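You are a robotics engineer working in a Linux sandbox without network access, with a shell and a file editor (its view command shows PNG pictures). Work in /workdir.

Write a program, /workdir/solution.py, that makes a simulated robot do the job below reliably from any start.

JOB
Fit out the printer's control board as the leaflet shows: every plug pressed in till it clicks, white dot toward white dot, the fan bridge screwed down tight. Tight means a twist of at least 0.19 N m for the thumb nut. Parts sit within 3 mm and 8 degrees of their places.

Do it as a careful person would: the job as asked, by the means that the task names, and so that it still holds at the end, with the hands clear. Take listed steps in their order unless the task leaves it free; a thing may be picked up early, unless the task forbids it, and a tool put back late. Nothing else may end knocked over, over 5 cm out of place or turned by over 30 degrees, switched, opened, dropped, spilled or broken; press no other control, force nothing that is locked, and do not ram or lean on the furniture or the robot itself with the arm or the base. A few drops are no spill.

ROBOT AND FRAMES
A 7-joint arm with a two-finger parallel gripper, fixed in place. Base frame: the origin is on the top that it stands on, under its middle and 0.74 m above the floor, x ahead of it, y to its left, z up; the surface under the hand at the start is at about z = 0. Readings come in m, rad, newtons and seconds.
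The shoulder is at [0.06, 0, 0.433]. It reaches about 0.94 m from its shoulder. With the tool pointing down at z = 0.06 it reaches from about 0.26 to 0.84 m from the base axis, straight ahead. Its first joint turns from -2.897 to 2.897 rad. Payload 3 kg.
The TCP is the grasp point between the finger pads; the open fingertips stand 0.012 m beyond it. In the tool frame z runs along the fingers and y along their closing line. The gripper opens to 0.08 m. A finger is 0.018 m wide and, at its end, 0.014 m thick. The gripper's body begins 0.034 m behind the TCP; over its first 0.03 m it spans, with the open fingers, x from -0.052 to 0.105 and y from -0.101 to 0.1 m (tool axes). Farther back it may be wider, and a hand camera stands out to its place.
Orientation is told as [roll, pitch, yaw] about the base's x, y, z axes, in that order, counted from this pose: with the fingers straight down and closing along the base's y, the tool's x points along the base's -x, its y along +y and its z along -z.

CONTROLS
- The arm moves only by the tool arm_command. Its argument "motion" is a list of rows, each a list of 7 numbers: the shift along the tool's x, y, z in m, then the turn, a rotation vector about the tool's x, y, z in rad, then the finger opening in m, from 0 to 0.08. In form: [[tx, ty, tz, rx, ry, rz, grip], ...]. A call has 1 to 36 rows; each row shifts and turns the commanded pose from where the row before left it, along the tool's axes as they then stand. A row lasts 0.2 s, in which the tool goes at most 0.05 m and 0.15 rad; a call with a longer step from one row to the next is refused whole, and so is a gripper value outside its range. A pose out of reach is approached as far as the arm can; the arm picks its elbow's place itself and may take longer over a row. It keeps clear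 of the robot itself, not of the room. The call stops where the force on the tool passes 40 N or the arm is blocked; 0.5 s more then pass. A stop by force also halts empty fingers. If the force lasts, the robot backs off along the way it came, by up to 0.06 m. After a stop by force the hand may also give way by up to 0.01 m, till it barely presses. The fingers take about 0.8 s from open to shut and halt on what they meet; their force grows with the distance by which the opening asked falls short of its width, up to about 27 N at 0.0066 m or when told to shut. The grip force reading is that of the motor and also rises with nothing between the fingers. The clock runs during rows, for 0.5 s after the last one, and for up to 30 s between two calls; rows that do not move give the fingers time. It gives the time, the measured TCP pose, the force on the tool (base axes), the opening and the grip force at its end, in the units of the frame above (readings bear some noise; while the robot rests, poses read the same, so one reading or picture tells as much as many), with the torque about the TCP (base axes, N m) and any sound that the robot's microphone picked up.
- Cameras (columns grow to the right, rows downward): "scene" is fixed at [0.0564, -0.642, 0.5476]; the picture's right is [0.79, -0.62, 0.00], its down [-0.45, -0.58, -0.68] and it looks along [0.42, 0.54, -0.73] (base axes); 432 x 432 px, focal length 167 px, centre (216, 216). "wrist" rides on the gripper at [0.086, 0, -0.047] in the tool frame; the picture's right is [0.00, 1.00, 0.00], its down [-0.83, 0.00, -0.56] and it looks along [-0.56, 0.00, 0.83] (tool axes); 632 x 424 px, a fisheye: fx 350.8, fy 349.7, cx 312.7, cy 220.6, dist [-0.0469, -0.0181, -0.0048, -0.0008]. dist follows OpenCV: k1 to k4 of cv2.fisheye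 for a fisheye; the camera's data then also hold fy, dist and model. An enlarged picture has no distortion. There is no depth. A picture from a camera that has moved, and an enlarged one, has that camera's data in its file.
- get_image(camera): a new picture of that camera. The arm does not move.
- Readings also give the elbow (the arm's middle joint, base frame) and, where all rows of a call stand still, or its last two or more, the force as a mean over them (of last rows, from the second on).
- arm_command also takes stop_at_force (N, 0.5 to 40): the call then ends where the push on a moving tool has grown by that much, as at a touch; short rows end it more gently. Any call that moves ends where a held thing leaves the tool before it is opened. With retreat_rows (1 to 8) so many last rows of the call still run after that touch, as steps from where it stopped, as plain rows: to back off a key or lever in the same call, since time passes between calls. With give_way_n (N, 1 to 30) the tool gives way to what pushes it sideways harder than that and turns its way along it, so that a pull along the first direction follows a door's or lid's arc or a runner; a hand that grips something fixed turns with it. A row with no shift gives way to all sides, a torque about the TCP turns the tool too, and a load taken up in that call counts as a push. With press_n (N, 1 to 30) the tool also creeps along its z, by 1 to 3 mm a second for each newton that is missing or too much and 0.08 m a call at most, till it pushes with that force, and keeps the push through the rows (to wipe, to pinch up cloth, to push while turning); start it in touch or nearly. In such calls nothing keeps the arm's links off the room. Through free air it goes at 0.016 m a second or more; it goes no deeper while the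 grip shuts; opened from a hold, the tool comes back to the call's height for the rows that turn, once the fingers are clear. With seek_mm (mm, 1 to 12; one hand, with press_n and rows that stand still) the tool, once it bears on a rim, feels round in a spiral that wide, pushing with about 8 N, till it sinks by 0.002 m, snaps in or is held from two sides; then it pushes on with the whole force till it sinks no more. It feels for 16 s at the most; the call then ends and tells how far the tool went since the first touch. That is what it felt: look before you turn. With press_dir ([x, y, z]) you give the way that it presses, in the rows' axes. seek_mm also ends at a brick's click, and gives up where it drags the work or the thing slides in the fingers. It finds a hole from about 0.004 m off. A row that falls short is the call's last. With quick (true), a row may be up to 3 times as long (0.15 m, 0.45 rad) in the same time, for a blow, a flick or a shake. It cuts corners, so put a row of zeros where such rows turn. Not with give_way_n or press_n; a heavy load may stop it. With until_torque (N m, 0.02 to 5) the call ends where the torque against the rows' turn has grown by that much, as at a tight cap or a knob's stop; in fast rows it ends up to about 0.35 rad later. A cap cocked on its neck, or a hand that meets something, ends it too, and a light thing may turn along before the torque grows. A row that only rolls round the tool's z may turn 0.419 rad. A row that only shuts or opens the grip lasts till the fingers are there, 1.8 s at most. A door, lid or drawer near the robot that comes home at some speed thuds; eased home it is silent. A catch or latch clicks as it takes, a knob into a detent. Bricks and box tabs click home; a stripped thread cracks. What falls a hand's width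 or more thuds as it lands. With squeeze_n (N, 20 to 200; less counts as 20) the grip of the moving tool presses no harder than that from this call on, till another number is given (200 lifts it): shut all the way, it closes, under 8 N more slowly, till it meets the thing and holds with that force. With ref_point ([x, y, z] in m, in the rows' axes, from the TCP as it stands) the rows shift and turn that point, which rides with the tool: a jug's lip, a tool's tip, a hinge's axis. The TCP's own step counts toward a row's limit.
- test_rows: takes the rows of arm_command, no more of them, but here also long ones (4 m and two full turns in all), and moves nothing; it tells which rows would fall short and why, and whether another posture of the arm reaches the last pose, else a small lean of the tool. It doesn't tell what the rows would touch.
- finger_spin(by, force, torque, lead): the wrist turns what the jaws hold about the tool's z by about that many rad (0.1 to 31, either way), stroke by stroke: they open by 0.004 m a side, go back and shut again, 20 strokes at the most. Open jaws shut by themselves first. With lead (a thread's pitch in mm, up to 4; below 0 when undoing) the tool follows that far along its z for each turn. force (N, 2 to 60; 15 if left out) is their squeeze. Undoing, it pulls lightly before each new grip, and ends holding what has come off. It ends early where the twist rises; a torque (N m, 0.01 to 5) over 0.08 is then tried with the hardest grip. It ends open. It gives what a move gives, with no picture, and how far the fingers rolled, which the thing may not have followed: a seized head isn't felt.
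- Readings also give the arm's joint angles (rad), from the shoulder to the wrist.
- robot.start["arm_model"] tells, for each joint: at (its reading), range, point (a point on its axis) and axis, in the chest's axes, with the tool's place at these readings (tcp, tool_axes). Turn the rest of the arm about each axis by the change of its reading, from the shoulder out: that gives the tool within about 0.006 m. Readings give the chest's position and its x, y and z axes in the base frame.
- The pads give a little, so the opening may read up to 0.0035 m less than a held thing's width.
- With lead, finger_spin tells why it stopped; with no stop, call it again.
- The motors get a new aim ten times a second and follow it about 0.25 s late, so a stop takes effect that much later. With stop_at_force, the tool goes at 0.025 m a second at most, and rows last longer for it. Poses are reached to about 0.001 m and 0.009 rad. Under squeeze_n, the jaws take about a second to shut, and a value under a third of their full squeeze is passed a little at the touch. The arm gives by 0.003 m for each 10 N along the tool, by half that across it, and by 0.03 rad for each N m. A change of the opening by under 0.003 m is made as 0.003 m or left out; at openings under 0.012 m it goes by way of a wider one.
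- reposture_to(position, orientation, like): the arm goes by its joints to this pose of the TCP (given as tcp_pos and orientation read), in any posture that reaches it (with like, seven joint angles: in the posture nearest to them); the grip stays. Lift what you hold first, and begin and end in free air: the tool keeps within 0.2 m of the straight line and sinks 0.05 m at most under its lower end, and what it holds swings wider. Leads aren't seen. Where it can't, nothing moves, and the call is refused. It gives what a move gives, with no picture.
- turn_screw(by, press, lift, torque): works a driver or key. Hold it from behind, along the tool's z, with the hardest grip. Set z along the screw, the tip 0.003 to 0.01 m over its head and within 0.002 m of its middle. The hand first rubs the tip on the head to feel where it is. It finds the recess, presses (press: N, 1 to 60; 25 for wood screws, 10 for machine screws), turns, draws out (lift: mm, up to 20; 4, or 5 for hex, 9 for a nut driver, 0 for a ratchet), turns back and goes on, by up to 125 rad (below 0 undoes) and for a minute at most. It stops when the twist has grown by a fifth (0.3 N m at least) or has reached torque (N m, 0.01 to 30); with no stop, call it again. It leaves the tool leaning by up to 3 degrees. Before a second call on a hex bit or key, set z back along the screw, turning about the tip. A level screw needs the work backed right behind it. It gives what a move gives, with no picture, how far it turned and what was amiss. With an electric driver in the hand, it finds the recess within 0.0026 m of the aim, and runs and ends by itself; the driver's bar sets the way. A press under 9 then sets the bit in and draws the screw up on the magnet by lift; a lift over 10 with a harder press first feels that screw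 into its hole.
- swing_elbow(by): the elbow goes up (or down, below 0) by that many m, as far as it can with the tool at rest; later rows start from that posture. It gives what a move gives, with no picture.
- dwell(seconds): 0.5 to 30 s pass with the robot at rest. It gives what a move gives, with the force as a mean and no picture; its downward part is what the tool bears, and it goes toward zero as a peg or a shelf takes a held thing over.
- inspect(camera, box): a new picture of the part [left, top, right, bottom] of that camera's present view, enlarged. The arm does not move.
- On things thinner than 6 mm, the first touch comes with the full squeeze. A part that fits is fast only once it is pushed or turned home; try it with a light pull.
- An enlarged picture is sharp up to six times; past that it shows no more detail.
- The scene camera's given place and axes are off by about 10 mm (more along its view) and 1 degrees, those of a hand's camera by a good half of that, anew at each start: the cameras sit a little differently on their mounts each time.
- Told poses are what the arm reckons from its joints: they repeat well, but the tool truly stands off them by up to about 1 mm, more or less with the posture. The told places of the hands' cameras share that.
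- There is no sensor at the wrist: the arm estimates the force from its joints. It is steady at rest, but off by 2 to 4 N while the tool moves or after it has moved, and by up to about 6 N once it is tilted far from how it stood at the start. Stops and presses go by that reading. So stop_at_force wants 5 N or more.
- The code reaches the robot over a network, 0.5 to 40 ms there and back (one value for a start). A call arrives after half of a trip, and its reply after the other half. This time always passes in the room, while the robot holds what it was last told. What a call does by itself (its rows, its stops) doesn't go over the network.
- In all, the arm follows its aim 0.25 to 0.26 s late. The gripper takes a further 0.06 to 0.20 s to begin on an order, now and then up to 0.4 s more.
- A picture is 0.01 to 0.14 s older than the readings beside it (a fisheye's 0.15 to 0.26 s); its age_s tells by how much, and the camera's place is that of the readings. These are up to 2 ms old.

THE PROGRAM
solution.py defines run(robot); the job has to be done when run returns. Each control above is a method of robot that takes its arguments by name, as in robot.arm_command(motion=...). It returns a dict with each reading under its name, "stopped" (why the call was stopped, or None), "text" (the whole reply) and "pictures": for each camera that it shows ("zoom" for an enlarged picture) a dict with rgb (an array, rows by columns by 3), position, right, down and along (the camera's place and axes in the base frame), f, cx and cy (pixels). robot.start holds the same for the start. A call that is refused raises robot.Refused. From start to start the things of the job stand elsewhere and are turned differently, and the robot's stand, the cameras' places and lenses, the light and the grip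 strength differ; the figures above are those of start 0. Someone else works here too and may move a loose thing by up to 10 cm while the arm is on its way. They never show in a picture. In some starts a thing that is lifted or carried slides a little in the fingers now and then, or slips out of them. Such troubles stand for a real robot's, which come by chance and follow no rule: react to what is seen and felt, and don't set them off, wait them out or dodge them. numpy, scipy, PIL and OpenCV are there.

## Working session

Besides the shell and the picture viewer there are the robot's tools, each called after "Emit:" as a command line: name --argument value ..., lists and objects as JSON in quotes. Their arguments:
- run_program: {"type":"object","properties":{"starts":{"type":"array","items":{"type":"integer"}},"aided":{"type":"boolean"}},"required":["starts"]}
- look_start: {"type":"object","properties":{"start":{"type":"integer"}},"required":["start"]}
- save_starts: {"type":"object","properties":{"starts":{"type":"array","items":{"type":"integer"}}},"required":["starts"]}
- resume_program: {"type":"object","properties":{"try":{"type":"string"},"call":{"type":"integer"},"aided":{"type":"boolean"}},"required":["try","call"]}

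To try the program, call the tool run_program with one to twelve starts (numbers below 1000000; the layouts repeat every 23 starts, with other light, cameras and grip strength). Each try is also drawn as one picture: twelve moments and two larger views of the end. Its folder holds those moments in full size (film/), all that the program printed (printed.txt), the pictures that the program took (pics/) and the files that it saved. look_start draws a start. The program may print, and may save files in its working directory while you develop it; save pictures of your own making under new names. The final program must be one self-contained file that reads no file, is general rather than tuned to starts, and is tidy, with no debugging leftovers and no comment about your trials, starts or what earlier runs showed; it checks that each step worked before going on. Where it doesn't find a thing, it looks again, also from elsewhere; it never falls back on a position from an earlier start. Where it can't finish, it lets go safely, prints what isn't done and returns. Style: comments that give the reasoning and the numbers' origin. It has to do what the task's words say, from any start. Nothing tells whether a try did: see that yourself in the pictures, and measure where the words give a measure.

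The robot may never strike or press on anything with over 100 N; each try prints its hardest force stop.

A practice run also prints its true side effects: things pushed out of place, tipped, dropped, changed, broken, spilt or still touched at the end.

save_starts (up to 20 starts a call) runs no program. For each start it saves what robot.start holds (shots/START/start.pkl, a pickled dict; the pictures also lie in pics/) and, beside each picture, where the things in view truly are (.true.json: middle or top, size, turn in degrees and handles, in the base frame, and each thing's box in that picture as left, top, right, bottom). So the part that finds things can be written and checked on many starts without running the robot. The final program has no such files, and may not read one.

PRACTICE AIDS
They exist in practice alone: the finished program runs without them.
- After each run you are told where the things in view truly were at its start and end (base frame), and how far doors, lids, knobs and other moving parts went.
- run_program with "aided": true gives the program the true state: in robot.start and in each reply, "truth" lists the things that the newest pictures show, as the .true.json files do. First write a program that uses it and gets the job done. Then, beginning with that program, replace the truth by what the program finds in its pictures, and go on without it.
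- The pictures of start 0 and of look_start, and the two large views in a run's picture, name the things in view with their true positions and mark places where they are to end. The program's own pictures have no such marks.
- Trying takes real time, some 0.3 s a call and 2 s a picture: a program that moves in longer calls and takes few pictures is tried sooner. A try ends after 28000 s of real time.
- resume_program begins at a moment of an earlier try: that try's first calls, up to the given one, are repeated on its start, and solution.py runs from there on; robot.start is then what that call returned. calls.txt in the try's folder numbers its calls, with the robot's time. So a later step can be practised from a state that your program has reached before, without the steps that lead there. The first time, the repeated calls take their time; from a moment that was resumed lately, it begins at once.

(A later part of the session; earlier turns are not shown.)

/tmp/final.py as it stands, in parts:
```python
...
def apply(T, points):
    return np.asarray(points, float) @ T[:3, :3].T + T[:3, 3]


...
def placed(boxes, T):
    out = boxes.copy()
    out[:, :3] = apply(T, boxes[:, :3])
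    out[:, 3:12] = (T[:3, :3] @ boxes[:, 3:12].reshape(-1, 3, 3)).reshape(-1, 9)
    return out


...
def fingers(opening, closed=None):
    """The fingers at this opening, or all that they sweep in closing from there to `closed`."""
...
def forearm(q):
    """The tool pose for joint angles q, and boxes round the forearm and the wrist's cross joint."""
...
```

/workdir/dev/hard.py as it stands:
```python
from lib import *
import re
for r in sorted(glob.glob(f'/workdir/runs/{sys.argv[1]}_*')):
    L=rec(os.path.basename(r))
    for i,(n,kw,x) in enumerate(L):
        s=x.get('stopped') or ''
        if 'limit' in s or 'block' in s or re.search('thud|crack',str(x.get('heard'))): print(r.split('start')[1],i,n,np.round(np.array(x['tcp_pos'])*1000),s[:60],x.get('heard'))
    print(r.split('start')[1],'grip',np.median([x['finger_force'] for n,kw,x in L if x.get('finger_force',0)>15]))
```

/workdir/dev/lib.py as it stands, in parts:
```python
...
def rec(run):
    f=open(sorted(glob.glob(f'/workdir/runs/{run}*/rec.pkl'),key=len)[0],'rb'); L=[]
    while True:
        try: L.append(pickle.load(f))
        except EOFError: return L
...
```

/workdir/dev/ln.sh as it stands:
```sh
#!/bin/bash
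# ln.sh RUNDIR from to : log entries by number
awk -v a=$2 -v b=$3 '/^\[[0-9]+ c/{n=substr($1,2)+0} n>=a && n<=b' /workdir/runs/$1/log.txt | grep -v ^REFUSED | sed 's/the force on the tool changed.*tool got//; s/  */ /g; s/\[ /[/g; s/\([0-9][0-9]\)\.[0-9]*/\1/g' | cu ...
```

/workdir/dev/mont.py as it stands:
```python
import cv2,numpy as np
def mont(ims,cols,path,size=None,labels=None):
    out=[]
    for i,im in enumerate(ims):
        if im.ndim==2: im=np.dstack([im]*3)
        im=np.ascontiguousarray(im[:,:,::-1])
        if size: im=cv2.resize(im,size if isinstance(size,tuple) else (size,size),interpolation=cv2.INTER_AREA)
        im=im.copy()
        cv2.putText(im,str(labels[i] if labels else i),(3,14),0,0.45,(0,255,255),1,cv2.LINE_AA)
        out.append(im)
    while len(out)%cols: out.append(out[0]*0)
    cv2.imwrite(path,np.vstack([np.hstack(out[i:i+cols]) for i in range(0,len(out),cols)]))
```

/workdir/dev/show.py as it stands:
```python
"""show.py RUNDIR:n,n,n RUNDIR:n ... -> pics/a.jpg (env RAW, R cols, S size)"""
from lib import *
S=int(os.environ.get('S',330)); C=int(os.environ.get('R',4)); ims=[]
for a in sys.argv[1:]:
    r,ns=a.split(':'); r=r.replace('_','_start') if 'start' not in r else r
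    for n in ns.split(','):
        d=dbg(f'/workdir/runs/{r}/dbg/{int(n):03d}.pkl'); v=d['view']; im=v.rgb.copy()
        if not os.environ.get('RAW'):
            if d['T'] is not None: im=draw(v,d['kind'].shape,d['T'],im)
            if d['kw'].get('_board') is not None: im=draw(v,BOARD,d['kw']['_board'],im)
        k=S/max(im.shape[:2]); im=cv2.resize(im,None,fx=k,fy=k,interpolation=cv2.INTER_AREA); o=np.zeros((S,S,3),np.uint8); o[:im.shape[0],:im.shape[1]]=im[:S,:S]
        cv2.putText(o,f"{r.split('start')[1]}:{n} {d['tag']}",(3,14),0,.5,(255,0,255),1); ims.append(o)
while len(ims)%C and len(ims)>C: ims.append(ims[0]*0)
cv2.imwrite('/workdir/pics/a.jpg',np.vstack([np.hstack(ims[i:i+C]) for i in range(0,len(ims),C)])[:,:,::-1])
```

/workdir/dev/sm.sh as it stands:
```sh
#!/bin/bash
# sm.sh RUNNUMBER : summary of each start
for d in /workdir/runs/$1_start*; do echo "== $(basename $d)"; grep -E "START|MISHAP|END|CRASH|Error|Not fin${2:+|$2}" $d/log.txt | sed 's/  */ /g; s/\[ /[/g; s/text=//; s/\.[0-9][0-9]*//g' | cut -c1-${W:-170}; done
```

Emit:
run_program --starts '[14,47,25,26,28,30,31,32,33,34]' --aided true

```text
start 14: the program ran to its end; ended at 686 s after 506 calls; force stops 0; side effects: none; picture: runs/025_start14/film.png
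truly, at the start (base frame, m): fan bridge middle [0.292, 0.169, 0.007], turned 26.0 degrees; white spacer middle [0.67, 0.105, 0.017], turned -138.0 degrees; white spacer middle [0.223, -0.273, 0.017], turned 42.0 degrees; blue motor driver middle [0.716, 0.125, 0.008], turned -80.0 degrees; blue motor driver middle [0.84, 0.154, 0.008], turned -139.0 degrees; blue motor driver middle [0.632, 0.323, 0.014], turned -14.0 degrees; blue motor driver middle [0.528, 0.24, 0.008], turned -91.0 degrees; gold motor driver middle [0.398, 0.354, 0.008], turned -92.0 degrees; green terminal plug middle [0.265, -0.062, 0.014], turned -146.0 degrees; green terminal plug middle [0.164, 0.041, 0.008], turned -67.0 degrees; green terminal plug middle [0.324, 0.064, 0.008], turned 109.0 degrees; red fuse middle [0.442, -0.049, 0.007], turned -137.0 degrees; yellow fuse middle [0.345, -0.246, 0.003], turned 134.0 degrees; orange relay middle [0.454, 0.226, 0.009], turned 21.0 degrees; wireless module middle [0.265, -0.166, 0.026], turned -135.0 degrees; teal firmware stick middle [0.233, -0.099, 0.027], turned -135.0 degrees
truly, at the end (base frame, m): fan bridge middle [0.292, 0.169, 0.007], turned 26.0 degrees; white spacer middle [0.67, 0.105, 0.017], turned -138.0 degrees; white spacer middle [0.223, -0.273, 0.017], turned 42.0 degrees; blue motor driver middle [0.542, 0.069, 0.023], turned -135.0 degrees; blue motor driver middle [0.497, 0.023, 0.023], turned -135.0 degrees; blue motor driver middle [0.52, 0.046, 0.023], turned -135.0 degrees; blue motor driver middle [0.565, 0.091, 0.023], turned -135.0 degrees; gold motor driver middle [0.474, 0.001, 0.023], turned -136.0 degrees; green terminal plug middle [0.513, 0.146, 0.022], turned -135.0 degrees; green terminal plug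 middle [0.164, 0.041, 0.008], turned -67.0 degrees; green terminal plug middle [0.532, 0.164, 0.022], turned -135.0 degrees; red fuse middle [0.442, -0.049, 0.007], turned -137.0 degrees; yellow fuse middle [0.345, -0.246, 0.003], turned 134.0 degrees; orange relay middle [0.454, 0.226, 0.009], turned 21.0 degrees; wireless module middle [0.265, -0.166, 0.026], turned -135.0 degrees; teal firmware stick middle [0.233, -0.099, 0.027], turned -135.0 degrees

start 47: the program ran to its end; ended at 1383 s after 852 calls; force stops 0; side effects: none; picture: runs/025_start47/film.png
truly, at the start (base frame, m): fan bridge middle [0.419, 0.085, 0.007], turned -90.0 degrees; white spacer middle [0.277, 0.373, 0.017], turned 114.0 degrees; white spacer middle [0.575, 0.07, 0.017], turned -114.0 degrees; blue motor driver middle [0.347, 0.141, 0.008], turned 29.0 degrees; blue motor driver middle [0.599, 0.171, 0.008], turned 90.0 degrees; blue motor driver middle [0.371, 0.244, 0.012], turned -118.0 degrees; blue motor driver middle [0.264, 0.083, 0.008], turned 19.0 degrees; gold motor driver middle [0.299, 0.434, 0.008], turned 26.0 degrees; green terminal plug middle [0.665, 0.106, 0.008], turned -43.0 degrees; green terminal plug middle [0.552, 0.133, 0.008], turned -113.0 degrees; red fuse middle [0.494, 0.104, 0.003], turned 40.0 degrees; yellow fuse middle [0.745, 0.27, 0.009], turned 29.0 degrees; orange relay middle [0.34, 0.505, 0.009], turned -98.0 degrees; wireless module middle [0.831, 0.3, 0.026], turned 2.0 degrees; teal firmware stick middle [0.808, 0.229, 0.027], turned 2.0 degrees; thumb nut middle [0.096, 0.304, 0.007], turned -162.0 degrees
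truly, at the end (base frame, m): fan bridge middle [0.5, 0.335, 0.052], turned 0.0 degrees; blue motor driver middle [0.5, 0.335, 0.023], turned 0.0 degrees; blue motor driver middle [0.436, 0.335, 0.023], turned 0.0 degrees; green terminal plug middle [0.434, 0.26, 0.022], turned 0.0 degrees; green terminal plug middle [0.46, 0.26, 0.022], turned 0.0 degrees; green terminal plug middle [0.408, 0.26, 0.022], turned -1.0 degrees; red fuse middle [0.488, 0.26, 0.021], turned 0.0 degrees; yellow fuse middle [0.51, 0.26, 0.022], turned 1.0 degrees; orange relay middle [0.538, 0.26, 0.023], turned 0.0 degrees; wireless module middle [0.569, 0.26, 0.031], turned 0.0 degrees; teal firmware stick middle [0.594, 0.26, 0.033], turned 179.0 degrees; thumb nut middle [0.404, 0.335, 0.056], turned 145.0 degrees; thumb nut middle [0.596, 0.335, 0.056], turned -93.0 degrees; leaflet middle [0.628, 0.568, 0.133], turned -7.0 degrees; driver holder middle [0.24, 0.27, 0.006], turned 0.0 degrees; plug holder middle [0.754, 0.311, 0.006], turned -33.0 degrees

start 25: the program ran to its end; ended at 1412 s after 840 calls; force stops 0; side effects: none; picture: runs/025_start25/film.png
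truly, at the start (base frame, m): fan bridge middle [0.366, -0.27, 0.007], turned -45.0 degrees; white spacer middle [0.452, -0.383, 0.017], turned -154.0 degrees; white spacer middle [0.628, -0.174, 0.017], turned 142.0 degrees; blue motor driver middle [0.378, 0.074, 0.008], turned -59.0 degrees; blue motor driver middle [0.377, -0.372, 0.008], turned 80.0 degrees; blue motor driver middle [0.5, -0.047, 0.008], turned -106.0 degrees; blue motor driver middle [0.218, -0.122, 0.008], turned 165.0 degrees; gold motor driver middle [0.3, -0.364, 0.008], turned -95.0 degrees; green terminal plug middle [0.632, -0.239, 0.008], turned -46.0 degrees; green terminal plug middle [0.471, -0.423, 0.008], turned -123.0 degrees; green terminal plug middle [0.729, -0.245, 0.008], turned 79.0 degrees; red fuse middle [0.706, -0.468, 0.005], turned -87.0 degrees; yellow fuse middle [0.513, -0.386, 0.003], turned -148.0 degrees; orange relay middle [0.168, -0.138, 0.009], turned 21.0 degrees; wireless module middle [0.713, -0.414, 0.026], turned -46.0 degrees; teal firmware stick middle [0.645, -0.444, 0.027], turned -46.0 degrees
truly, at the end (base frame, m): fan bridge middle [0.484, -0.153, 0.053], turned -45.0 degrees; blue motor driver middle [0.484, -0.152, 0.023], turned -44.0 degrees; blue motor driver middle [0.439, -0.107, 0.023], turned -45.0 degrees; green terminal plug middle [0.366, -0.14, 0.022], turned -45.0 degrees; green terminal plug middle [0.385, -0.159, 0.022], turned -45.0 degrees; green terminal plug middle [0.403, -0.177, 0.022], turned -44.0 degrees; red fuse middle [0.422, -0.196, 0.021], turned -45.0 degrees; yellow fuse middle [0.438, -0.212, 0.021], turned -45.0 degrees; orange relay middle [0.458, -0.232, 0.023], turned -45.0 degrees; wireless module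 middle [0.481, -0.254, 0.031], turned -45.0 degrees; teal firmware stick middle [0.498, -0.272, 0.032], turned -45.0 degrees; thumb nut middle [0.416, -0.084, 0.056], turned -125.0 degrees; thumb nut middle [0.552, -0.22, 0.057], turned -76.0 degrees; leaflet middle [0.557, 0.106, 0.133], turned -47.0 degrees; driver holder middle [0.255, -0.014, 0.006], turned -45.0 degrees; plug holder middle [0.639, -0.387, 0.006], turned -46.0 degrees

start 26: the program ran to its end; ended at 1660 s after 1014 calls; force stops 0; side effects: none; picture: runs/025_start26/film.png
truly, at the start (base frame, m): fan bridge middle [0.383, 0.151, 0.007], turned 3.0 degrees; white spacer middle [0.395, 0.092, 0.017], turned 43.0 degrees; white spacer middle [0.517, 0.418, 0.017], turned 123.0 degrees; blue motor driver middle [0.368, 0.383, 0.012], turned 175.0 degrees; blue motor driver middle [0.348, 0.058, 0.008], turned -81.0 degrees; blue motor driver middle [0.239, 0.401, 0.008], turned 105.0 degrees; blue motor driver middle [0.148, 0.414, 0.008], turned -130.0 degrees; gold motor driver middle [0.274, 0.321, 0.012], turned -93.0 degrees; green terminal plug middle [0.546, 0.017, 0.008], turned 0.0 degrees; green terminal plug middle [0.521, 0.378, 0.012], turned 17.0 degrees; green terminal plug middle [0.62, 0.323, 0.014], turned 139.0 degrees; red fuse middle [0.566, 0.269, 0.009], turned -174.0 degrees; yellow fuse middle [0.785, 0.244, 0.003], turned -28.0 degrees; orange relay middle [0.285, 0.064, 0.009], turned 125.0 degrees; wireless module middle [0.73, 0.305, 0.026], turned 0.0 degrees; teal firmware stick middle [0.705, 0.235, 0.027], turned 0.0 degrees
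truly, at the end (base frame, m): fan bridge middle [0.4, 0.335, 0.052], turned 0.0 degrees; blue motor driver middle [0.336, 0.335, 0.023], turned 1.0 degrees; blue motor driver middle [0.4, 0.335, 0.023], turned 0.0 degrees; green terminal plug middle [0.36, 0.26, 0.022], turned 0.0 degrees; green terminal plug middle [0.308, 0.26, 0.022], turned -1.0 degrees; green terminal plug middle [0.334, 0.26, 0.022], turned 1.0 degrees; red fuse middle [0.389, 0.26, 0.021], turned 0.0 degrees; yellow fuse middle [0.409, 0.26, 0.021], turned -1.0 degrees; orange relay middle [0.438, 0.26, 0.023], turned 0.0 degrees; wireless module middle [0.468, 0.26, 0.031], turned 0.0 degrees; teal firmware stick middle [0.495, 0.26, 0.032], turned 180.0 degrees; thumb nut middle [0.304, 0.335, 0.056], turned 8.0 degrees; thumb nut middle [0.496, 0.335, 0.056], turned 132.0 degrees; plug holder middle [0.66, 0.27, 0.006], turned 0.0 degrees; driver holder middle [0.14, 0.27, 0.006], turned 0.0 degrees; leaflet middle [0.496, 0.577, 0.133], turned -3.0 degrees

start 28: the program ran to its end; ended at 1330 s after 800 calls; force stops 1, the hardest at 42 N; side effects: none; picture: runs/025_start28/film.png
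truly, at the start (base frame, m): fan bridge middle [0.472, 0.305, 0.007], turned -135.0 degrees; white spacer middle [0.531, 0.483, 0.017], turned -27.0 degrees; white spacer middle [0.249, 0.09, 0.017], turned -50.0 degrees; blue motor driver middle [0.633, 0.537, 0.008], turned -23.0 degrees; blue motor driver middle [0.476, 0.421, 0.008], turned 92.0 degrees; blue motor driver middle [0.786, 0.328, 0.008], turned -75.0 degrees; blue motor driver middle [0.554, 0.338, 0.009], turned 142.0 degrees; gold motor driver middle [0.579, 0.419, 0.008], turned -45.0 degrees; green terminal plug middle [0.335, -0.127, 0.008], turned -16.0 degrees; green terminal plug middle [0.457, -0.037, 0.008], turned 168.0 degrees; green terminal plug middle [0.233, -0.072, 0.008], turned -171.0 degrees; red fuse middle [0.349, 0.274, 0.003], turned 80.0 degrees; yellow fuse middle [0.402, 0.17, 0.003], turned 146.0 degrees; orange relay middle [0.359, 0.339, 0.009], turned 145.0 degrees; wireless module middle [0.336, -0.025, 0.026], turned -135.0 degrees; teal firmware stick middle [0.304, 0.042, 0.027], turned -135.0 degrees
truly, at the end (base frame, m): fan bridge middle [0.591, 0.188, 0.052], turned -135.0 degrees; blue motor driver middle [0.59, 0.187, 0.023], turned -134.0 degrees; blue motor driver middle [0.636, 0.233, 0.023], turned -135.0 degrees; green terminal plug middle [0.584, 0.287, 0.022], turned -134.0 degrees; green terminal plug middle [0.603, 0.306, 0.022], turned -135.0 degrees; green terminal plug middle [0.566, 0.269, 0.022], turned -135.0 degrees; red fuse middle [0.546, 0.249, 0.022], turned -136.0 degrees; yellow fuse middle [0.531, 0.234, 0.021], turned -136.0 degrees; orange relay middle [0.511, 0.214, 0.023], turned -135.0 degrees; wireless module middle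 [0.49, 0.193, 0.031], turned -135.0 degrees; teal firmware stick middle [0.472, 0.174, 0.033], turned 45.0 degrees; thumb nut middle [0.658, 0.255, 0.056], turned -112.0 degrees; thumb nut middle [0.523, 0.119, 0.056], turned -89.0 degrees; leaflet middle [0.805, 0.053, 0.133], turned -126.0 degrees; driver holder middle [0.728, 0.417, 0.006], turned -135.0 degrees; plug holder middle [0.361, 0.049, 0.006], turned -135.0 degrees

start 30: the program ran to its end; ended at 679 s after 472 calls; force stops 0; side effects: none; picture: runs/025_start30/film.png
truly, at the start (base frame, m): fan bridge middle [0.0, -0.4, 0.007], turned 2.0 degrees; white spacer middle [0.358, -0.192, 0.017], turned -14.0 degrees; white spacer middle [0.176, -0.657, 0.017], turned -147.0 degrees; blue motor driver middle [0.203, -0.256, 0.015], turned -142.0 degrees; blue motor driver middle [0.077, -0.236, 0.008], turned 103.0 degrees; blue motor driver middle [0.331, -0.286, 0.008], turned -165.0 degrees; blue motor driver middle [0.138, -0.259, 0.014], turned 99.0 degrees; gold motor driver middle [0.347, -0.374, 0.009], turned -32.0 degrees; green terminal plug middle [0.345, -0.566, 0.009], turned 0.0 degrees; green terminal plug middle [0.303, -0.788, 0.014], turned -29.0 degrees; green terminal plug middle [0.089, -0.763, 0.008], turned -166.0 degrees; red fuse middle [0.193, -0.618, 0.003], turned 179.0 degrees; yellow fuse middle [0.075, -0.601, 0.003], turned 35.0 degrees; orange relay middle [0.264, -0.213, 0.012], turned -3.0 degrees; wireless module middle [0.355, -0.774, 0.026], turned -81.0 degrees; teal firmware stick middle [0.282, -0.761, 0.027], turned -81.0 degrees
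truly, at the end (base frame, m): fan bridge middle [0.0, -0.4, 0.007], turned 2.0 degrees; white spacer middle [0.358, -0.192, 0.017], turned -14.0 degrees; white spacer middle [0.176, -0.657, 0.017], turned -147.0 degrees; blue motor driver middle [0.285, -0.418, 0.023], turned -90.0 degrees; blue motor driver middle [0.285, -0.482, 0.023], turned -90.0 degrees; blue motor driver middle [0.285, -0.386, 0.023], turned -90.0 degrees; blue motor driver middle [0.285, -0.45, 0.023], turned -90.0 degrees; gold motor driver middle [0.285, -0.514, 0.023], turned -90.0 degrees; green terminal plug middle [0.21, -0.358, 0.022], turned -90.0 degrees; green terminal plug middle [0.303, -0.788, 0.014], turned -29.0 degrees; green terminal plug middle [0.21, -0.384, 0.022], turned -90.0 degrees; red fuse middle [0.193, -0.618, 0.003], turned 179.0 degrees; yellow fuse middle [0.075, -0.601, 0.003], turned 35.0 degrees; orange relay middle [0.264, -0.213, 0.012], turned -3.0 degrees; wireless module middle [0.355, -0.774, 0.026], turned -81.0 degrees; teal firmware stick middle [0.282, -0.761, 0.027], turned -81.0 degrees

start 31: the program ran to its end; ended at 436 s after 331 calls; force stops 0; side effects: none; picture: runs/025_start31/film.png
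truly, at the start (base frame, m): fan bridge middle [0.393, -0.485, 0.007], turned 141.0 degrees; white spacer middle [0.368, 0.007, 0.017], turned -55.0 degrees; white spacer middle [0.832, -0.349, 0.017], turned 90.0 degrees; blue motor driver middle [0.51, -0.041, 0.008], turned 118.0 degrees; blue motor driver middle [0.274, -0.216, 0.008], turned -105.0 degrees; blue motor driver middle [0.39, 0.092, 0.008], turned -148.0 degrees; blue motor driver middle [0.473, 0.006, 0.008], turned -35.0 degrees; green terminal plug middle [0.498, -0.351, 0.008], turned 138.0 degrees; green terminal plug middle [0.679, -0.237, 0.008], turned 55.0 degrees; green terminal plug middle [0.692, -0.174, 0.008], turned -116.0 degrees; red fuse middle [0.598, -0.147, 0.003], turned 77.0 degrees; yellow fuse middle [0.381, -0.288, 0.003], turned 28.0 degrees; orange relay middle [0.253, -0.268, 0.009], turned 157.0 degrees; wireless module middle [0.667, -0.437, 0.026], turned -42.0 degrees; teal firmware stick middle [0.602, -0.473, 0.027], turned -42.0 degrees; thumb nut middle [0.321, -0.238, 0.007], turned 152.0 degrees
truly, at the end (base frame, m): fan bridge middle [0.393, -0.485, 0.007], turned 141.0 degrees; white spacer middle [0.368, 0.007, 0.017], turned -55.0 degrees; white spacer middle [0.832, -0.349, 0.017], turned 90.0 degrees; blue motor driver middle [0.439, -0.107, 0.023], turned -45.0 degrees; blue motor driver middle [0.484, -0.152, 0.023], turned -45.0 degrees; blue motor driver middle [0.507, -0.175, 0.023], turned -45.0 degrees; blue motor driver middle [0.462, -0.129, 0.023], turned -45.0 degrees; gold motor driver middle [0.15, -0.137, 0.008], turned -134.0 degrees; green terminal plug middle [0.498, -0.351, 0.008], turned 138.0 degrees; green terminal plug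 middle [0.679, -0.237, 0.008], turned 55.0 degrees; green terminal plug middle [0.692, -0.174, 0.008], turned -116.0 degrees; red fuse middle [0.598, -0.147, 0.003], turned 77.0 degrees; yellow fuse middle [0.381, -0.288, 0.003], turned 28.0 degrees; orange relay middle [0.253, -0.268, 0.009], turned 157.0 degrees; wireless module middle [0.667, -0.437, 0.026], turned -42.0 degrees; teal firmware stick middle [0.602, -0.473, 0.027], turned -42.0 degrees

start 32: the program ran to its end; ended at 1618 s after 908 calls; force stops 0; side effects: none; picture: runs/025_start32/film.png
truly, at the start (base frame, m): fan bridge middle [0.527, -0.087, 0.007], turned -79.0 degrees; white spacer middle [0.294, 0.252, 0.017], turned 60.0 degrees; white spacer middle [0.631, -0.029, 0.017], turned 163.0 degrees; blue motor driver middle [0.369, -0.027, 0.008], turned 53.0 degrees; blue motor driver middle [0.375, 0.287, 0.008], turned 87.0 degrees; blue motor driver middle [0.41, 0.041, 0.008], turned 143.0 degrees; blue motor driver middle [0.366, 0.093, 0.011], turned 148.0 degrees; gold motor driver middle [0.269, 0.203, 0.008], turned -59.0 degrees; green terminal plug middle [0.662, 0.262, 0.008], turned 25.0 degrees; green terminal plug middle [0.622, 0.134, 0.012], turned 180.0 degrees; green terminal plug middle [0.642, 0.088, 0.008], turned -126.0 degrees; red fuse middle [0.426, -0.01, 0.003], turned -46.0 degrees; yellow fuse middle [0.803, -0.048, 0.003], turned -69.0 degrees; orange relay middle [0.248, 0.021, 0.015], turned -84.0 degrees; wireless module middle [0.849, 0.157, 0.026], turned -5.0 degrees; teal firmware stick middle [0.818, 0.089, 0.027], turned -5.0 degrees
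truly, at the end (base frame, m): fan bridge middle [0.5, 0.184, 0.052], turned 0.0 degrees; blue motor driver middle [0.5, 0.185, 0.023], turned 0.0 degrees; blue motor driver middle [0.436, 0.185, 0.023], turned 0.0 degrees; green terminal plug middle [0.46, 0.11, 0.022], turned 1.0 degrees; green terminal plug middle [0.408, 0.11, 0.022], turned 1.0 degrees; green terminal plug middle [0.434, 0.11, 0.022], turned 0.0 degrees; red fuse middle [0.489, 0.11, 0.021], turned 0.0 degrees; yellow fuse middle [0.51, 0.11, 0.021], turned 0.0 degrees; orange relay middle [0.538, 0.11, 0.023], turned 0.0 degrees; wireless module middle [0.566, 0.11, 0.031], turned 0.0 degrees; teal firmware stick middle [0.595, 0.11, 0.032], turned 0.0 degrees; thumb nut middle [0.404, 0.185, 0.056], turned -154.0 degrees; thumb nut middle [0.596, 0.185, 0.056], turned 131.0 degrees; leaflet middle [0.571, 0.427, 0.133], turned -6.0 degrees; plug holder middle [0.776, 0.128, 0.006], turned -5.0 degrees; driver holder middle [0.228, 0.086, 0.006], turned -3.0 degrees

start 33: the program ran to its end; ended at 1363 s after 820 calls; force stops 0; side effects: none; picture: runs/025_start33/film.png
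truly, at the start (base frame, m): fan bridge middle [0.067, -0.435, 0.007], turned -90.0 degrees; white spacer middle [0.026, -0.575, 0.017], turned -57.0 degrees; white spacer middle [0.29, -0.7, 0.017], turned 156.0 degrees; blue motor driver middle [0.391, -0.295, 0.008], turned -98.0 degrees; blue motor driver middle [0.158, -0.303, 0.008], turned 148.0 degrees; blue motor driver middle [0.297, -0.478, 0.011], turned -51.0 degrees; gold motor driver middle [-0.014, -0.331, 0.008], turned 63.0 degrees; green terminal plug middle [0.066, -0.649, 0.008], turned 174.0 degrees; green terminal plug middle [0.285, -0.613, 0.008], turned -165.0 degrees; green terminal plug middle [-0.105, -0.638, 0.008], turned 43.0 degrees; red fuse middle [0.204, -0.65, 0.009], turned -95.0 degrees; yellow fuse middle [0.12, -0.484, 0.007], turned 178.0 degrees; orange relay middle [0.056, -0.222, 0.009], turned -59.0 degrees; wireless module middle [0.157, -0.78, 0.026], turned -101.0 degrees; teal firmware stick middle [0.093, -0.742, 0.027], turned -101.0 degrees; thumb nut middle [0.297, -0.371, 0.007], turned -12.0 degrees
truly, at the end (base frame, m): fan bridge middle [0.235, -0.45, 0.052], turned -90.0 degrees; blue motor driver middle [0.235, -0.45, 0.023], turned -90.0 degrees; blue motor driver middle [0.235, -0.386, 0.023], turned -90.0 degrees; green terminal plug middle [0.16, -0.384, 0.022], turned -91.0 degrees; green terminal plug middle [0.16, -0.358, 0.022], turned -90.0 degrees; green terminal plug middle [0.16, -0.41, 0.022], turned -89.0 degrees; red fuse middle [0.16, -0.437, 0.021], turned -90.0 degrees; yellow fuse middle [0.16, -0.46, 0.021], turned -90.0 degrees; orange relay middle [0.16, -0.488, 0.023], turned -90.0 degrees; wireless module middle [0.16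, -0.518, 0.031], turned -90.0 degrees; teal firmware stick middle [0.16, -0.544, 0.032], turned 90.0 degrees; thumb nut middle [0.235, -0.354, 0.056], turned -93.0 degrees; thumb nut middle [0.235, -0.546, 0.056], turned 175.0 degrees; leaflet middle [0.473, -0.567, 0.133], turned -80.0 degrees; driver holder middle [0.17, -0.19, 0.006], turned -90.0 degrees; plug holder middle [0.137, -0.705, 0.006], turned -101.0 degrees

start 34: the program ran to its end; ended at 1287 s after 759 calls; force stops 0; side effects: none; picture: runs/025_start34/film.png
truly, at the start (base frame, m): fan bridge middle [0.384, -0.385, 0.007], turned 123.0 degrees; white spacer middle [0.357, -0.189, 0.017], turned -88.0 degrees; white spacer middle [0.515, -0.376, 0.017], turned 102.0 degrees; blue motor driver middle [0.32, -0.103, 0.013], turned -46.0 degrees; blue motor driver middle [0.478, 0.109, 0.008], turned 166.0 degrees; blue motor driver middle [0.345, 0.148, 0.008], turned -154.0 degrees; blue motor driver middle [0.468, 0.017, 0.008], turned 104.0 degrees; gold motor driver middle [0.457, -0.276, 0.008], turned 36.0 degrees; green terminal plug middle [0.567, -0.369, 0.008], turned 131.0 degrees; green terminal plug middle [0.662, -0.224, 0.012], turned -167.0 degrees; green terminal plug middle [0.735, -0.314, 0.008], turned -121.0 degrees; red fuse middle [0.537, -0.503, 0.003], turned -18.0 degrees; yellow fuse middle [0.781, -0.334, 0.003], turned 38.0 degrees; orange relay middle [0.651, -0.158, 0.011], turned 69.0 degrees; wireless module middle [0.78, -0.45, 0.026], turned -42.0 degrees; teal firmware stick middle [0.714, -0.485, 0.027], turned -42.0 degrees
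truly, at the end (base frame, m): fan bridge middle [0.555, -0.152, 0.052], turned 135.0 degrees; blue motor driver middle [0.555, -0.152, 0.023], turned -44.0 degrees; blue motor driver middle [0.578, -0.175, 0.023], turned -45.0 degrees; gold motor driver middle [0.6, -0.197, 0.023], turned -45.0 degrees; green terminal plug middle [0.456, -0.158, 0.022], turned -44.0 degrees; green terminal plug middle [0.437, -0.14, 0.022], turned -44.0 degrees; green terminal plug middle [0.474, -0.177, 0.022], turned -44.0 degrees; red fuse middle [0.494, -0.197, 0.021], turned -46.0 degrees; yellow fuse middle [0.509, -0.212, 0.021], turned -45.0 degrees; orange relay middle [0.529, -0.232, 0.023], turned -45.0 degrees; wireless module middle [0.55, -0.253, 0.031], turned -45.0 degrees; teal firmware stick middle [0.569, -0.272, 0.032], turned -45.0 degrees; thumb nut middle [0.487, -0.084, 0.056], turned -115.0 degrees; thumb nut middle [0.623, -0.22, 0.056], turned 49.0 degrees; leaflet middle [0.781, -0.012, 0.133], turned -46.0 degrees; plug holder middle [0.705, -0.429, 0.006], turned -43.0 degrees
```

```bash
cd /workdir; W=130 dev/sm.sh 025 | sed 's/; the commanded pose is now the measured one//' | awk '{k=$0; sub(/^\[[0-9]+ c[0-9]+\] /,"",k); sub(/ at=.*/,"",k); if(k==p){n++}else{if(n)print "   x"n; n=0; print}; p=k}'; python dev/hard.py 025
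```

```text
== 025_start14
[35 c44] START count=[4 1 3 1 1 1 1 1 2 1 2] t=39
[132 c214] MISHAP the held thing left the tool at=[531 378. 89] t=306
[232 c385] MISHAP the arm fell short at=[187 44 80] t=577
   x10
Not finished, as the arm fell short. Not fitted: green plug, red fuse, yellow fuse, relay, wireless module, firmware stick, spacer
END done 7 real 555 cpu 53 calls 472
== 025_start25
[40 c55] START count=[4 1 3 1 1 1 1 1 2 1 2] t=54
[430 c700] MISHAP stopped in row 6: the held thing left the tool at=[167 -336 85] t=10
END done 18 real 1114 cpu 64 calls 840
== 025_start26
[45 c56] START count=[4 1 3 1 1 1 1 1 2 1 2] t=41
[438 c694] MISHAP the thumb nut isn't where it was at=[712 168 80] t=1116
[466 c796] MISHAP the thumb nut isn't tight at=[494 334 87] t=1504
[515 c868] MISHAP the thumb nut is nowhere to be seen at=[407 376 152] t=1559
   x2
Not finished, as the thumb nut is nowhere to be seen. Not fitted: thumb nut
END done 17 real 1428 cpu 75 calls 1011
== 025_start28
[35 c46] START count=[4 1 3 1 1 1 1 1 2 1 2] t=41
END done 18 real 1069 cpu 59 calls 800
== 025_start30
[36 c48] START count=[4 1 3 1 1 1 1 1 2 1 2] t=42
[234 c386] MISHAP the green plug isn't where it was at=[304 -789 82] t=566
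   x10
Not finished, as the green plug isn't where it was. Not fitted: green plug, red fuse, yellow fuse, relay, wireless module, firmwar
END done 7 real 568 cpu 69 calls 472
== 025_start31
[38 c51] START count=[4 1 3 1 1 1 1 1 2 1 2] t=51
[74 c113] MISHAP the fingers missed the blue driver at=[474 5 16] t=149
[162 c262] MISHAP the gold driver isn't where it was at=[155 -143 86] t=370
   x10
Not finished, as the gold driver isn't where it was. Not fitted: gold driver, green plug, green plug, green plug, red fuse, yellow
END done 4 real 397 cpu 43 calls 331
== 025_start32
[33 c43] START count=[4 1 3 1 1 1 1 1 2 1 2] t=40
[325 c527] MISHAP the yellow fuse didn't click at=[509 110. 78] t=753
[360 c584] MISHAP something is in the way of the relay at=[440 2 33] t=841
END done 18 real 1331 cpu 61 calls 908
== 025_start33
[42 c54] START count=[4 1 3 1 1 1 1 1 2 1 2] t=44
[132 c213] MISHAP the arm fell short at=[183 -32 82. ] t=298
   x1
[333 c567] MISHAP the held thing left the tool at=[-61 -357 86] t=824
END done 18 real 1092 cpu 65 calls 811
== 025_start34
[36 c49] START count=[4 1 3 1 1 1 1 1 2 1 2] t=44
END done 18 real 1042 cpu 56 calls 759
== 025_start47
[43 c55] START count=[4 1 3 1 1 1 1 1 2 1 2] t=50
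[127 c198] MISHAP something is in the way of the blue driver at=[211 389 29] t=261
[359 c595] MISHAP the wireless module isn't where it was at=[638 158 79] t=860
END done 18 real 1108 cpu 64 calls 852
14 grip 35.0
25 grip 43.0
26 grip 22.9
28 637 arm_command [473. 174.  67.] stopped in row 3: the force on the tool passed its limit at  snap
28 grip 27.0
30 grip 32.9
31 grip 43.0
32 grip 25.9
33 grip 40.0
34 grip 27.9
47 grip 33.9
```

```bash
cd /workdir && dev/ln.sh 025_start30 232 241; dev/ln.sh 025_start31 160 168; python dev/show.py 025_30:233,236,238 025_31:161,164,166
```

```text
[232 c382] plan green plug purpose=shift cost=22 lean=0 width=18 opening=34 tcp=[14 -2.19 9.11] up=[-0.41 -0. -0.91] d=[416 47]
[233 c386] refit green plug [304 -794 17] up [0.69 -0.34 0.63] ratings=[0.16 0.19] dot=1 change=[-2.26 -8.34 -2.76 2.89 45 -8.65] settle=0.12
[234 c386] MISHAP text=the green plug isn't where it was at=[304 -789 82] t=566
[235 c390] scan blobs=['green [303 -789] 301']
[236 c391] examine green plug [303 -788 15] up [1. -0.01 -0.01] ratings=[1.79]
[237 c391] plan green plug purpose=shift cost=22 lean=0 width=18 opening=34 tcp=[14 -2.33 9. ] up=[-0.41 -0. -0.91] d=[166 134]
[238 c394] refit green plug [302 -788 18] up [0.01 0.03 -1. ] ratings=[0.14 0.16] dot=0 change=[-10 4.7 15 -31 -82 7.82] settle=-1.47
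[239 c394] MISHAP text=the green plug isn't where it was at=[304 -790 82] t=577
[240 c398] scan blobs=['green [303 -788] 303']
[241 c399] examine green plug [303 -787 15] up [1. -0.01 -0.01] ratings=[1.81]
[160 c260] plan gold driver purpose=lay cost=11 lean=0 width=22 opening=38 tcp=[9.5 -5.76 11] up=[0.54 0.08 -0.84] d=[1.99 8.76]
[161 c262] refit gold driver [145 -146 8.4] up [0.99 0.11 0.08] ratings=[0.01 0.03] dot=0 change=[-22 -23 -2.67 -24 3.07 176] settle=1.36
[162 c262] MISHAP text=the gold driver isn't where it was at=[155 -143 86] t=370
[163 c265] scan blobs=['yellow [148 -142] 195', 'white [396 -215] 864', 'white [62 -385] 529', 'black [228 -43] 427', 'black [157 -135] 153']
[164 c266] examine gold driver [150 -138 9.7] up [1. 0.06 -0.04] ratings=[1.45]
[165 c266] plan gold driver purpose=lay cost=11 lean=0 width=22 opening=38 tcp=[9.58 -6.22 11] up=[0.59 0.04 -0.81] d=[163 35]
[166 c268] refit gold driver [143 -145 8.5] up [-1. 0.04 0.03] ratings=[0.02 0.04] dot=0 change=[-22 -23 -1.23 128 -123 -9.07] settle=0.39
[167 c268] MISHAP text=the gold driver isn't where it was at=[155 -143 85 ] t=376
[168 c271] scan blobs=['yellow [148 -141] 195', 'white [392 -210] 694', 'white [61 -384] 495', 'black [228 -43] 378', 'black [157 -134] 132']
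```

View /workdir/pics/a.jpg

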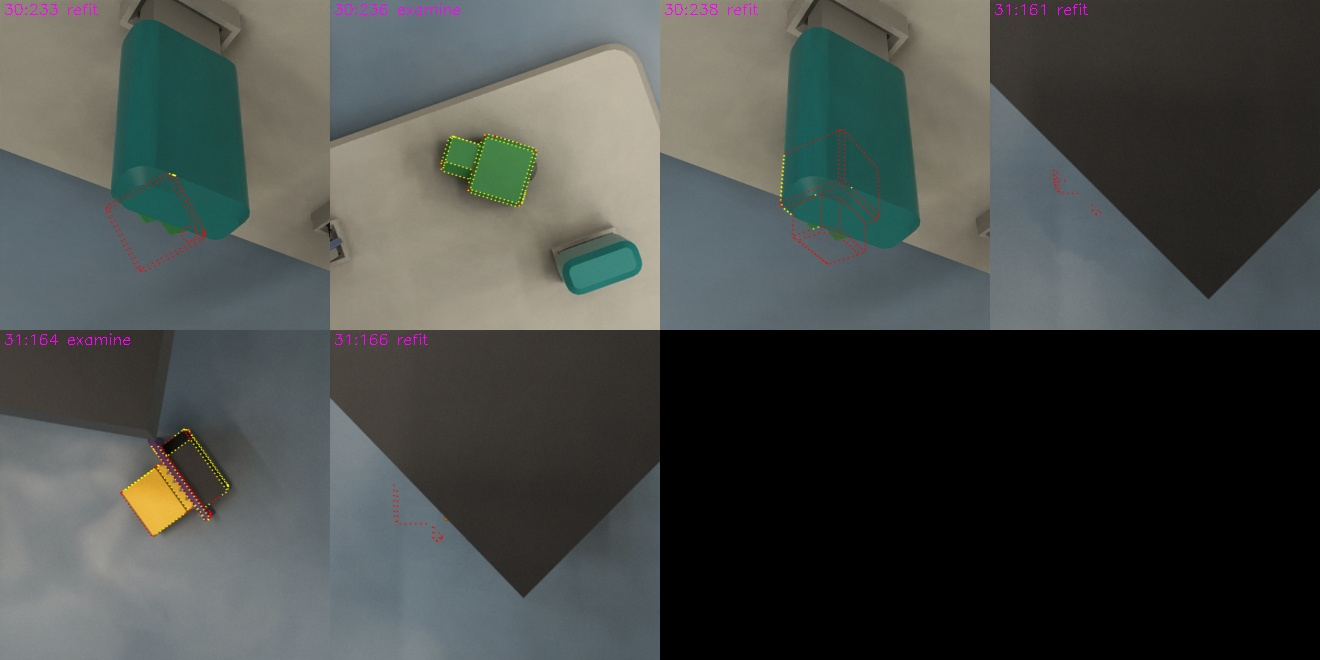

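```bash
cd /workdir/dev; cat > t_self.py <<'EOF'
from lib import *
import glob
np.set_printoptions(precision=1,suppress=True,linewidth=200)
best=[]
for f in sorted(glob.glob('/workdir/runs/02[245]_start*/rec.pkl')):
    run=f.split('/')[-2]
    for i,(n,kw,r) in enumerate(rec(run)):
        if 'joint angles' in r and norm(r['tcp_pos'][:2])<0.36:
            T,links=forearm(np.array(r['joint angles'])); body=np.vstack([HAND,fingers(r['width']*1000)])
            g=[gap(placed(b[None],T),STAND[2:4],99) for b in body]
            best.append((round(float(min(g)),1),int(np.argmin(g)),run,i,n,T[:3,3].round().tolist(),T[2,:3].round(2).tolist(),apply(T,(92,0,-66)).round().tolist()))
seen={}
for b in sorted(best):
    if seen.setdefault((b[2],b[1],b[4]),0)<1 and b[0]<60: print(b)
    seen[b[2],b[1],b[4]]+=1
EOF
python t_self.py; cd ..; dev/ln.sh 025_start33 130 140 | grep -v scan; dev/ln.sh 025_start26 455 470; grep -E "spin|\] top" runs/025_start26/log.txt | tail -2 | cut -c1-200
```

```text
(11.5, 0, '025_start33', 225, 'reposture_to', [204.0, -75.0, 119.0], [-0.02, 0.66, -0.75], [257.0, -163.0, 166.0])
(14.7, 7, '025_start33', 293, 'reposture_to', [-9.0, -320.0, 84.0], [0.8, -0.03, -0.6], [-13.0, -322.0, 197.0])
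(15.0, 7, '025_start33', 298, 'arm_command', [-6.0, -315.0, 84.0], [0.78, 0.0, -0.62], [-9.0, -320.0, 197.0])
(15.1, 0, '025_start25', 218, 'reposture_to', [213.0, -122.0, 98.0], [0.02, 0.47, -0.88], [235.0, -215.0, 158.0])
(16.0, 4, '025_start33', 213, 'arm_command', [183.0, -33.0, 82.0], [0.73, 0.04, -0.68], [170.0, -41.0, 194.0])
(19.9, 6, '022_start4', 610, 'arm_command', [242.0, -71.0, 28.0], [0.0, -0.0, -1.0], [319.0, -22.0, 94.0])
(20.6, 4, '025_start14', 434, 'arm_command', [178.0, 54.0, 108.0], [0.73, 0.13, -0.67], [168.0, 38.0, 220.0])
(21.2, 8, '025_start33', 229, 'arm_command', [176.0, -29.0, 87.0], [-0.59, 0.05, -0.8], [288.0, -13.0, 85.0])
(21.9, 4, '025_start14', 467, 'reposture_to', [180.0, 53.0, 188.0], [0.73, 0.12, -0.67], [169.0, 38.0, 300.0])
(22.0, 4, '024_start14', 429, 'arm_command', [175.0, 53.0, 106.0], [0.74, 0.11, -0.67], [167.0, 37.0, 218.0])
(22.5, 3, '025_start33', 231, 'arm_command', [177.0, -29.0, 87.0], [-0.59, 0.05, -0.8], [289.0, -13.0, 85.0])
(23.2, 4, '024_start6', 753, 'arm_command', [249.0, 96.0, 18.0], [-0.0, -0.0, -1.0], [181.0, 33.0, 84.0])
(23.6, 4, '024_start6', 750, 'reposture_to', [249.0, 97.0, 80.0], [-0.0, -0.0, -1.0], [175.0, 42.0, 146.0])
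(24.2, 4, '024_start14', 448, 'reposture_to', [177.0, 56.0, 187.0], [0.73, 0.13, -0.67], [169.0, 38.0, 298.0])
(24.3, 4, '025_start33', 212, 'reposture_to', [194.0, -45.0, 81.0], [0.7, 0.12, -0.71], [178.0, -63.0, 192.0])
(26.4, 6, '022_start4', 607, 'reposture_to', [241.0, -70.0, 81.0], [-0.01, -0.0, -1.0], [324.0, -29.0, 146.0])
(28.4, 4, '025_start32', 558, 'arm_command', [249.0, 21.0, 22.0], [0.31, 0.0, -0.95], [182.0, 29.0, 113.0])
(33.3, 3, '025_start33', 227, 'reposture_to', [182.0, -43.0, 92.0], [-0.57, 0.24, -0.79], [294.0, -57.0, 92.0])
(34.1, 3, '025_start26', 909, 'reposture_to', [194.0, 107.0, 140.0], [0.0, -0.42, -0.91], [265.0, 172.0, 200.0])
(35.6, 4, '025_start32', 555, 'reposture_to', [251.0, 20.0, 83.0], [0.36, 0.01, -0.93], [189.0, 28.0, 178.0])
(36.2, 4, '025_start25', 216, 'reposture_to', [219.0, -123.0, 83.0], [0.59, -0.0, -0.81], [183.0, -123.0, 191.0])
(40.2, 4, '025_start31', 303, 'reposture_to', [153.0, -141.0, 85.0], [0.59, 0.04, -0.81], [125.0, -119.0, 193.0])
(40.5, 4, '025_start31', 305, 'arm_command', [153.0, -142.0, 97.0], [0.58, 0.04, -0.81], [125.0, -120.0, 204.0])
(41.5, 4, '025_start25', 538, 'arm_command', [169.0, -142.0, 83.0], [0.55, 0.0, -0.84], [154.0, -104.0, 189.0])
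(42.4, 6, '025_start34', 89, 'reposture_to', [311.0, -109.0, 96.0], [0.63, -0.29, -0.72], [336.0, -142.0, 201.0])
(46.5, 0, '025_start47', 186, 'arm_command', [267.0, 76.0, 88.0], [0.8, -0.11, -0.59], [279.0, 81.0, 201.0])
(47.7, 2, '024_start6', 129, 'arm_command', [229.0, 164.0, 83.0], [-0.37, 0.01, -0.93], [322.0, 106.0, 111.0])
(47.7, 6, '025_start34', 91, 'arm_command', [310.0, -108.0, 97.0], [0.58, -0.33, -0.75], [341.0, -144.0, 199.0])
(47.9, 0, '025_start47', 184, 'reposture_to', [267.0, 81.0, 90.0], [0.8, -0.17, -0.57], [285.0, 86.0, 201.0])
(50.4, 1, '025_start47', 188, 'arm_command', [269.0, 75.0, 21.0], [0.8, -0.11, -0.59], [280.0, 81.0, 133.0])
(52.6, 2, '022_start22', 642, 'reposture_to', [298.0, 35.0, 80.0], [-0.0, -0.0, -1.0], [259.0, -49.0, 146.0])
(54.2, 2, '022_start22', 646, 'arm_command', [297.0, 34.0, 28.0], [0.0, -0.0, -1.0], [249.0, -44.0, 94.0])
(54.8, 3, '025_start25', 224, 'arm_command', [208.0, -121.0, 84.0], [-0.21, 0.0, -0.98], [308.0, -147.0, 129.0])
(55.1, 3, '025_start25', 219, 'reposture_to', [208.0, -120.0, 82.0], [-0.22, 0.0, -0.98], [309.0, -146.0, 126.0])
(55.5, 0, '024_start6', 124, 'reposture_to', [230.0, 165.0, 86.0], [-0.28, 0.08, -0.96], [322.0, 110.0, 123.0])
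(57.1, 4, '022_start7', 213, 'arm_command', [73.0, -225.0, 86.0], [0.23, -0.01, -0.97], [57.0, -152.0, 172.0])
(57.6, 4, '025_start30', 214, 'arm_command', [73.0, -225.0, 88.0], [0.23, 0.0, -0.97], [56.0, -153.0, 174.0])
(58.7, 6, '025_start33', 119, 'arm_command', [146.0, -297.0, 90.0], [0.78, 0.02, -0.62], [152.0, -298.0, 203.0])
(58.8, 4, '025_start30', 209, 'reposture_to', [74.0, -224.0, 83.0], [0.25, 0.02, -0.97], [56.0, -154.0, 170.0])
(58.9, 4, '022_start7', 208, 'reposture_to', [72.0, -224.0, 82.0], [0.25, 0.01, -0.97], [55.0, -154.0, 169.0])
[130 c207] DONE blue driver t=287
[131 c207] plan blue driver purpose=shift cost=21 lean=0 width=27 opening=43 tcp=[8.49 2.31 13 ] up=[0.74 0. -0.67] d=[426 88]
[132 c213] MISHAP text=the arm fell short at=[183 -32 82 ] t=298
[134 c216] plan blue driver purpose=shift cost=21 lean=0 width=29 opening=45 tcp=[8.4 2.97 12] up=[0.74 -0. -0.67] d=[181 70]
[135 c219] MISHAP text=the arm fell short at=[181 -30 87] t=306
[137 c222] plan blue driver purpose=shift cost=22 lean=1 width=27 opening=43 tcp=[11 1.1 10] up=[-0.59 -0. -0.81] d=[179 97 ]
[138 c230] refit blue driver [174 -25 7.7] up [1. 0.01 -0.09] ratings=[1.56 1.56] dot=1 change=[0.47 0.69 -0.54 0.59 -0.1 0.26] settle=0.36
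[139 c230] plan blue driver purpose=shift cost=22 lean=1 width=27 opening=43 tcp=[11 1.03 11] up=[-0.59 -0. -0.81] d=[3.81 4.72]
[140 c233] grip off=[1.59 -6.94 0.85] width=23 want=27 force=[-1.7 -1. 2.4] ff=40
[455 c717] place thumb nut [493 335 64] up [0. 0. 1.] score=0.49 board=[-0.56 -0.01 -0.32 0. 0.03 0.01]
[456 c717] lineup off=[0.85 0.16 0.76 0.08 -0.25 0.19] lag=[0.11 0.12 0.04 -0.01 0.03 0.27]
[457 c718] enter left=0.44 off=[-0.1 0.08 0.44] force=[0.5 -0.6 0.2] heard=
[458 c736] spin stopped=None off=[1. -0.18 -0.02 -0. 0. -1.1 ] rolled=1.1 heard= width=37
[459 c742] top off=[0.3 -0.28 -0.25] force=[0.5 -0.2 -0.1] heard=
[460 c750] spin stopped=None off=[0.1 0.32 -0.32 -0. 0. -1.1 ] rolled=1.1 heard= width=38
[461 c756] top off=[0.2 0.32 -0.15] force=[-0.7 -0.7 -0.3] heard=
[462 c766] spin stopped=None off=[0.8 -0.08 -0.32 -0. 0. -1.1 ] rolled=1.1 heard= width=37
[463 c772] top off=[-0. -0.38 -0.15] force=[0.3 0.4 1. ] heard=
[464 c789] spin stopped=None off=[1.1 -0.28 -0.52 -0. -0. -1.22] rolled=1.1 heard= width=37
[465 c795] top off=[0.4 -0.18 -0.45] force=[-0.1 -2.6 1.5] heard=
[466 c796] MISHAP text=the thumb nut isn't tight at=[494 334 87] t=1504
[467 c801] board score=0.5 step=[0.52 -1. -0.06]
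[468 c801] scan blobs=['white [303 241] 220', 'white [334 242] 115', 'white [360 243] 136', 'white [493 241] 166', 'white [457 249] 187', 'white [304 297] 195']
[469 c803] scan blobs=['green [299 246] 37', 'green [319 236] 180', 'green [441 237] 677', 'white [305 240] 209', 'white [334 243] 111', 'white [495 240] 161']
[470 c804] examine green plug [302 254 24] up [0.61 -0.29 0.74] ratings=[0.99]
[464 c789] spin  stopped=None off=[ 1.1  -0.28 -0.52 -0.   -0.   -1.22] rolled=1.1 heard= width=37.8
[465 c795] top  off=[ 0.4  -0.18 -0.45] force=[-0.1 -2.6  1.5] heard=
```

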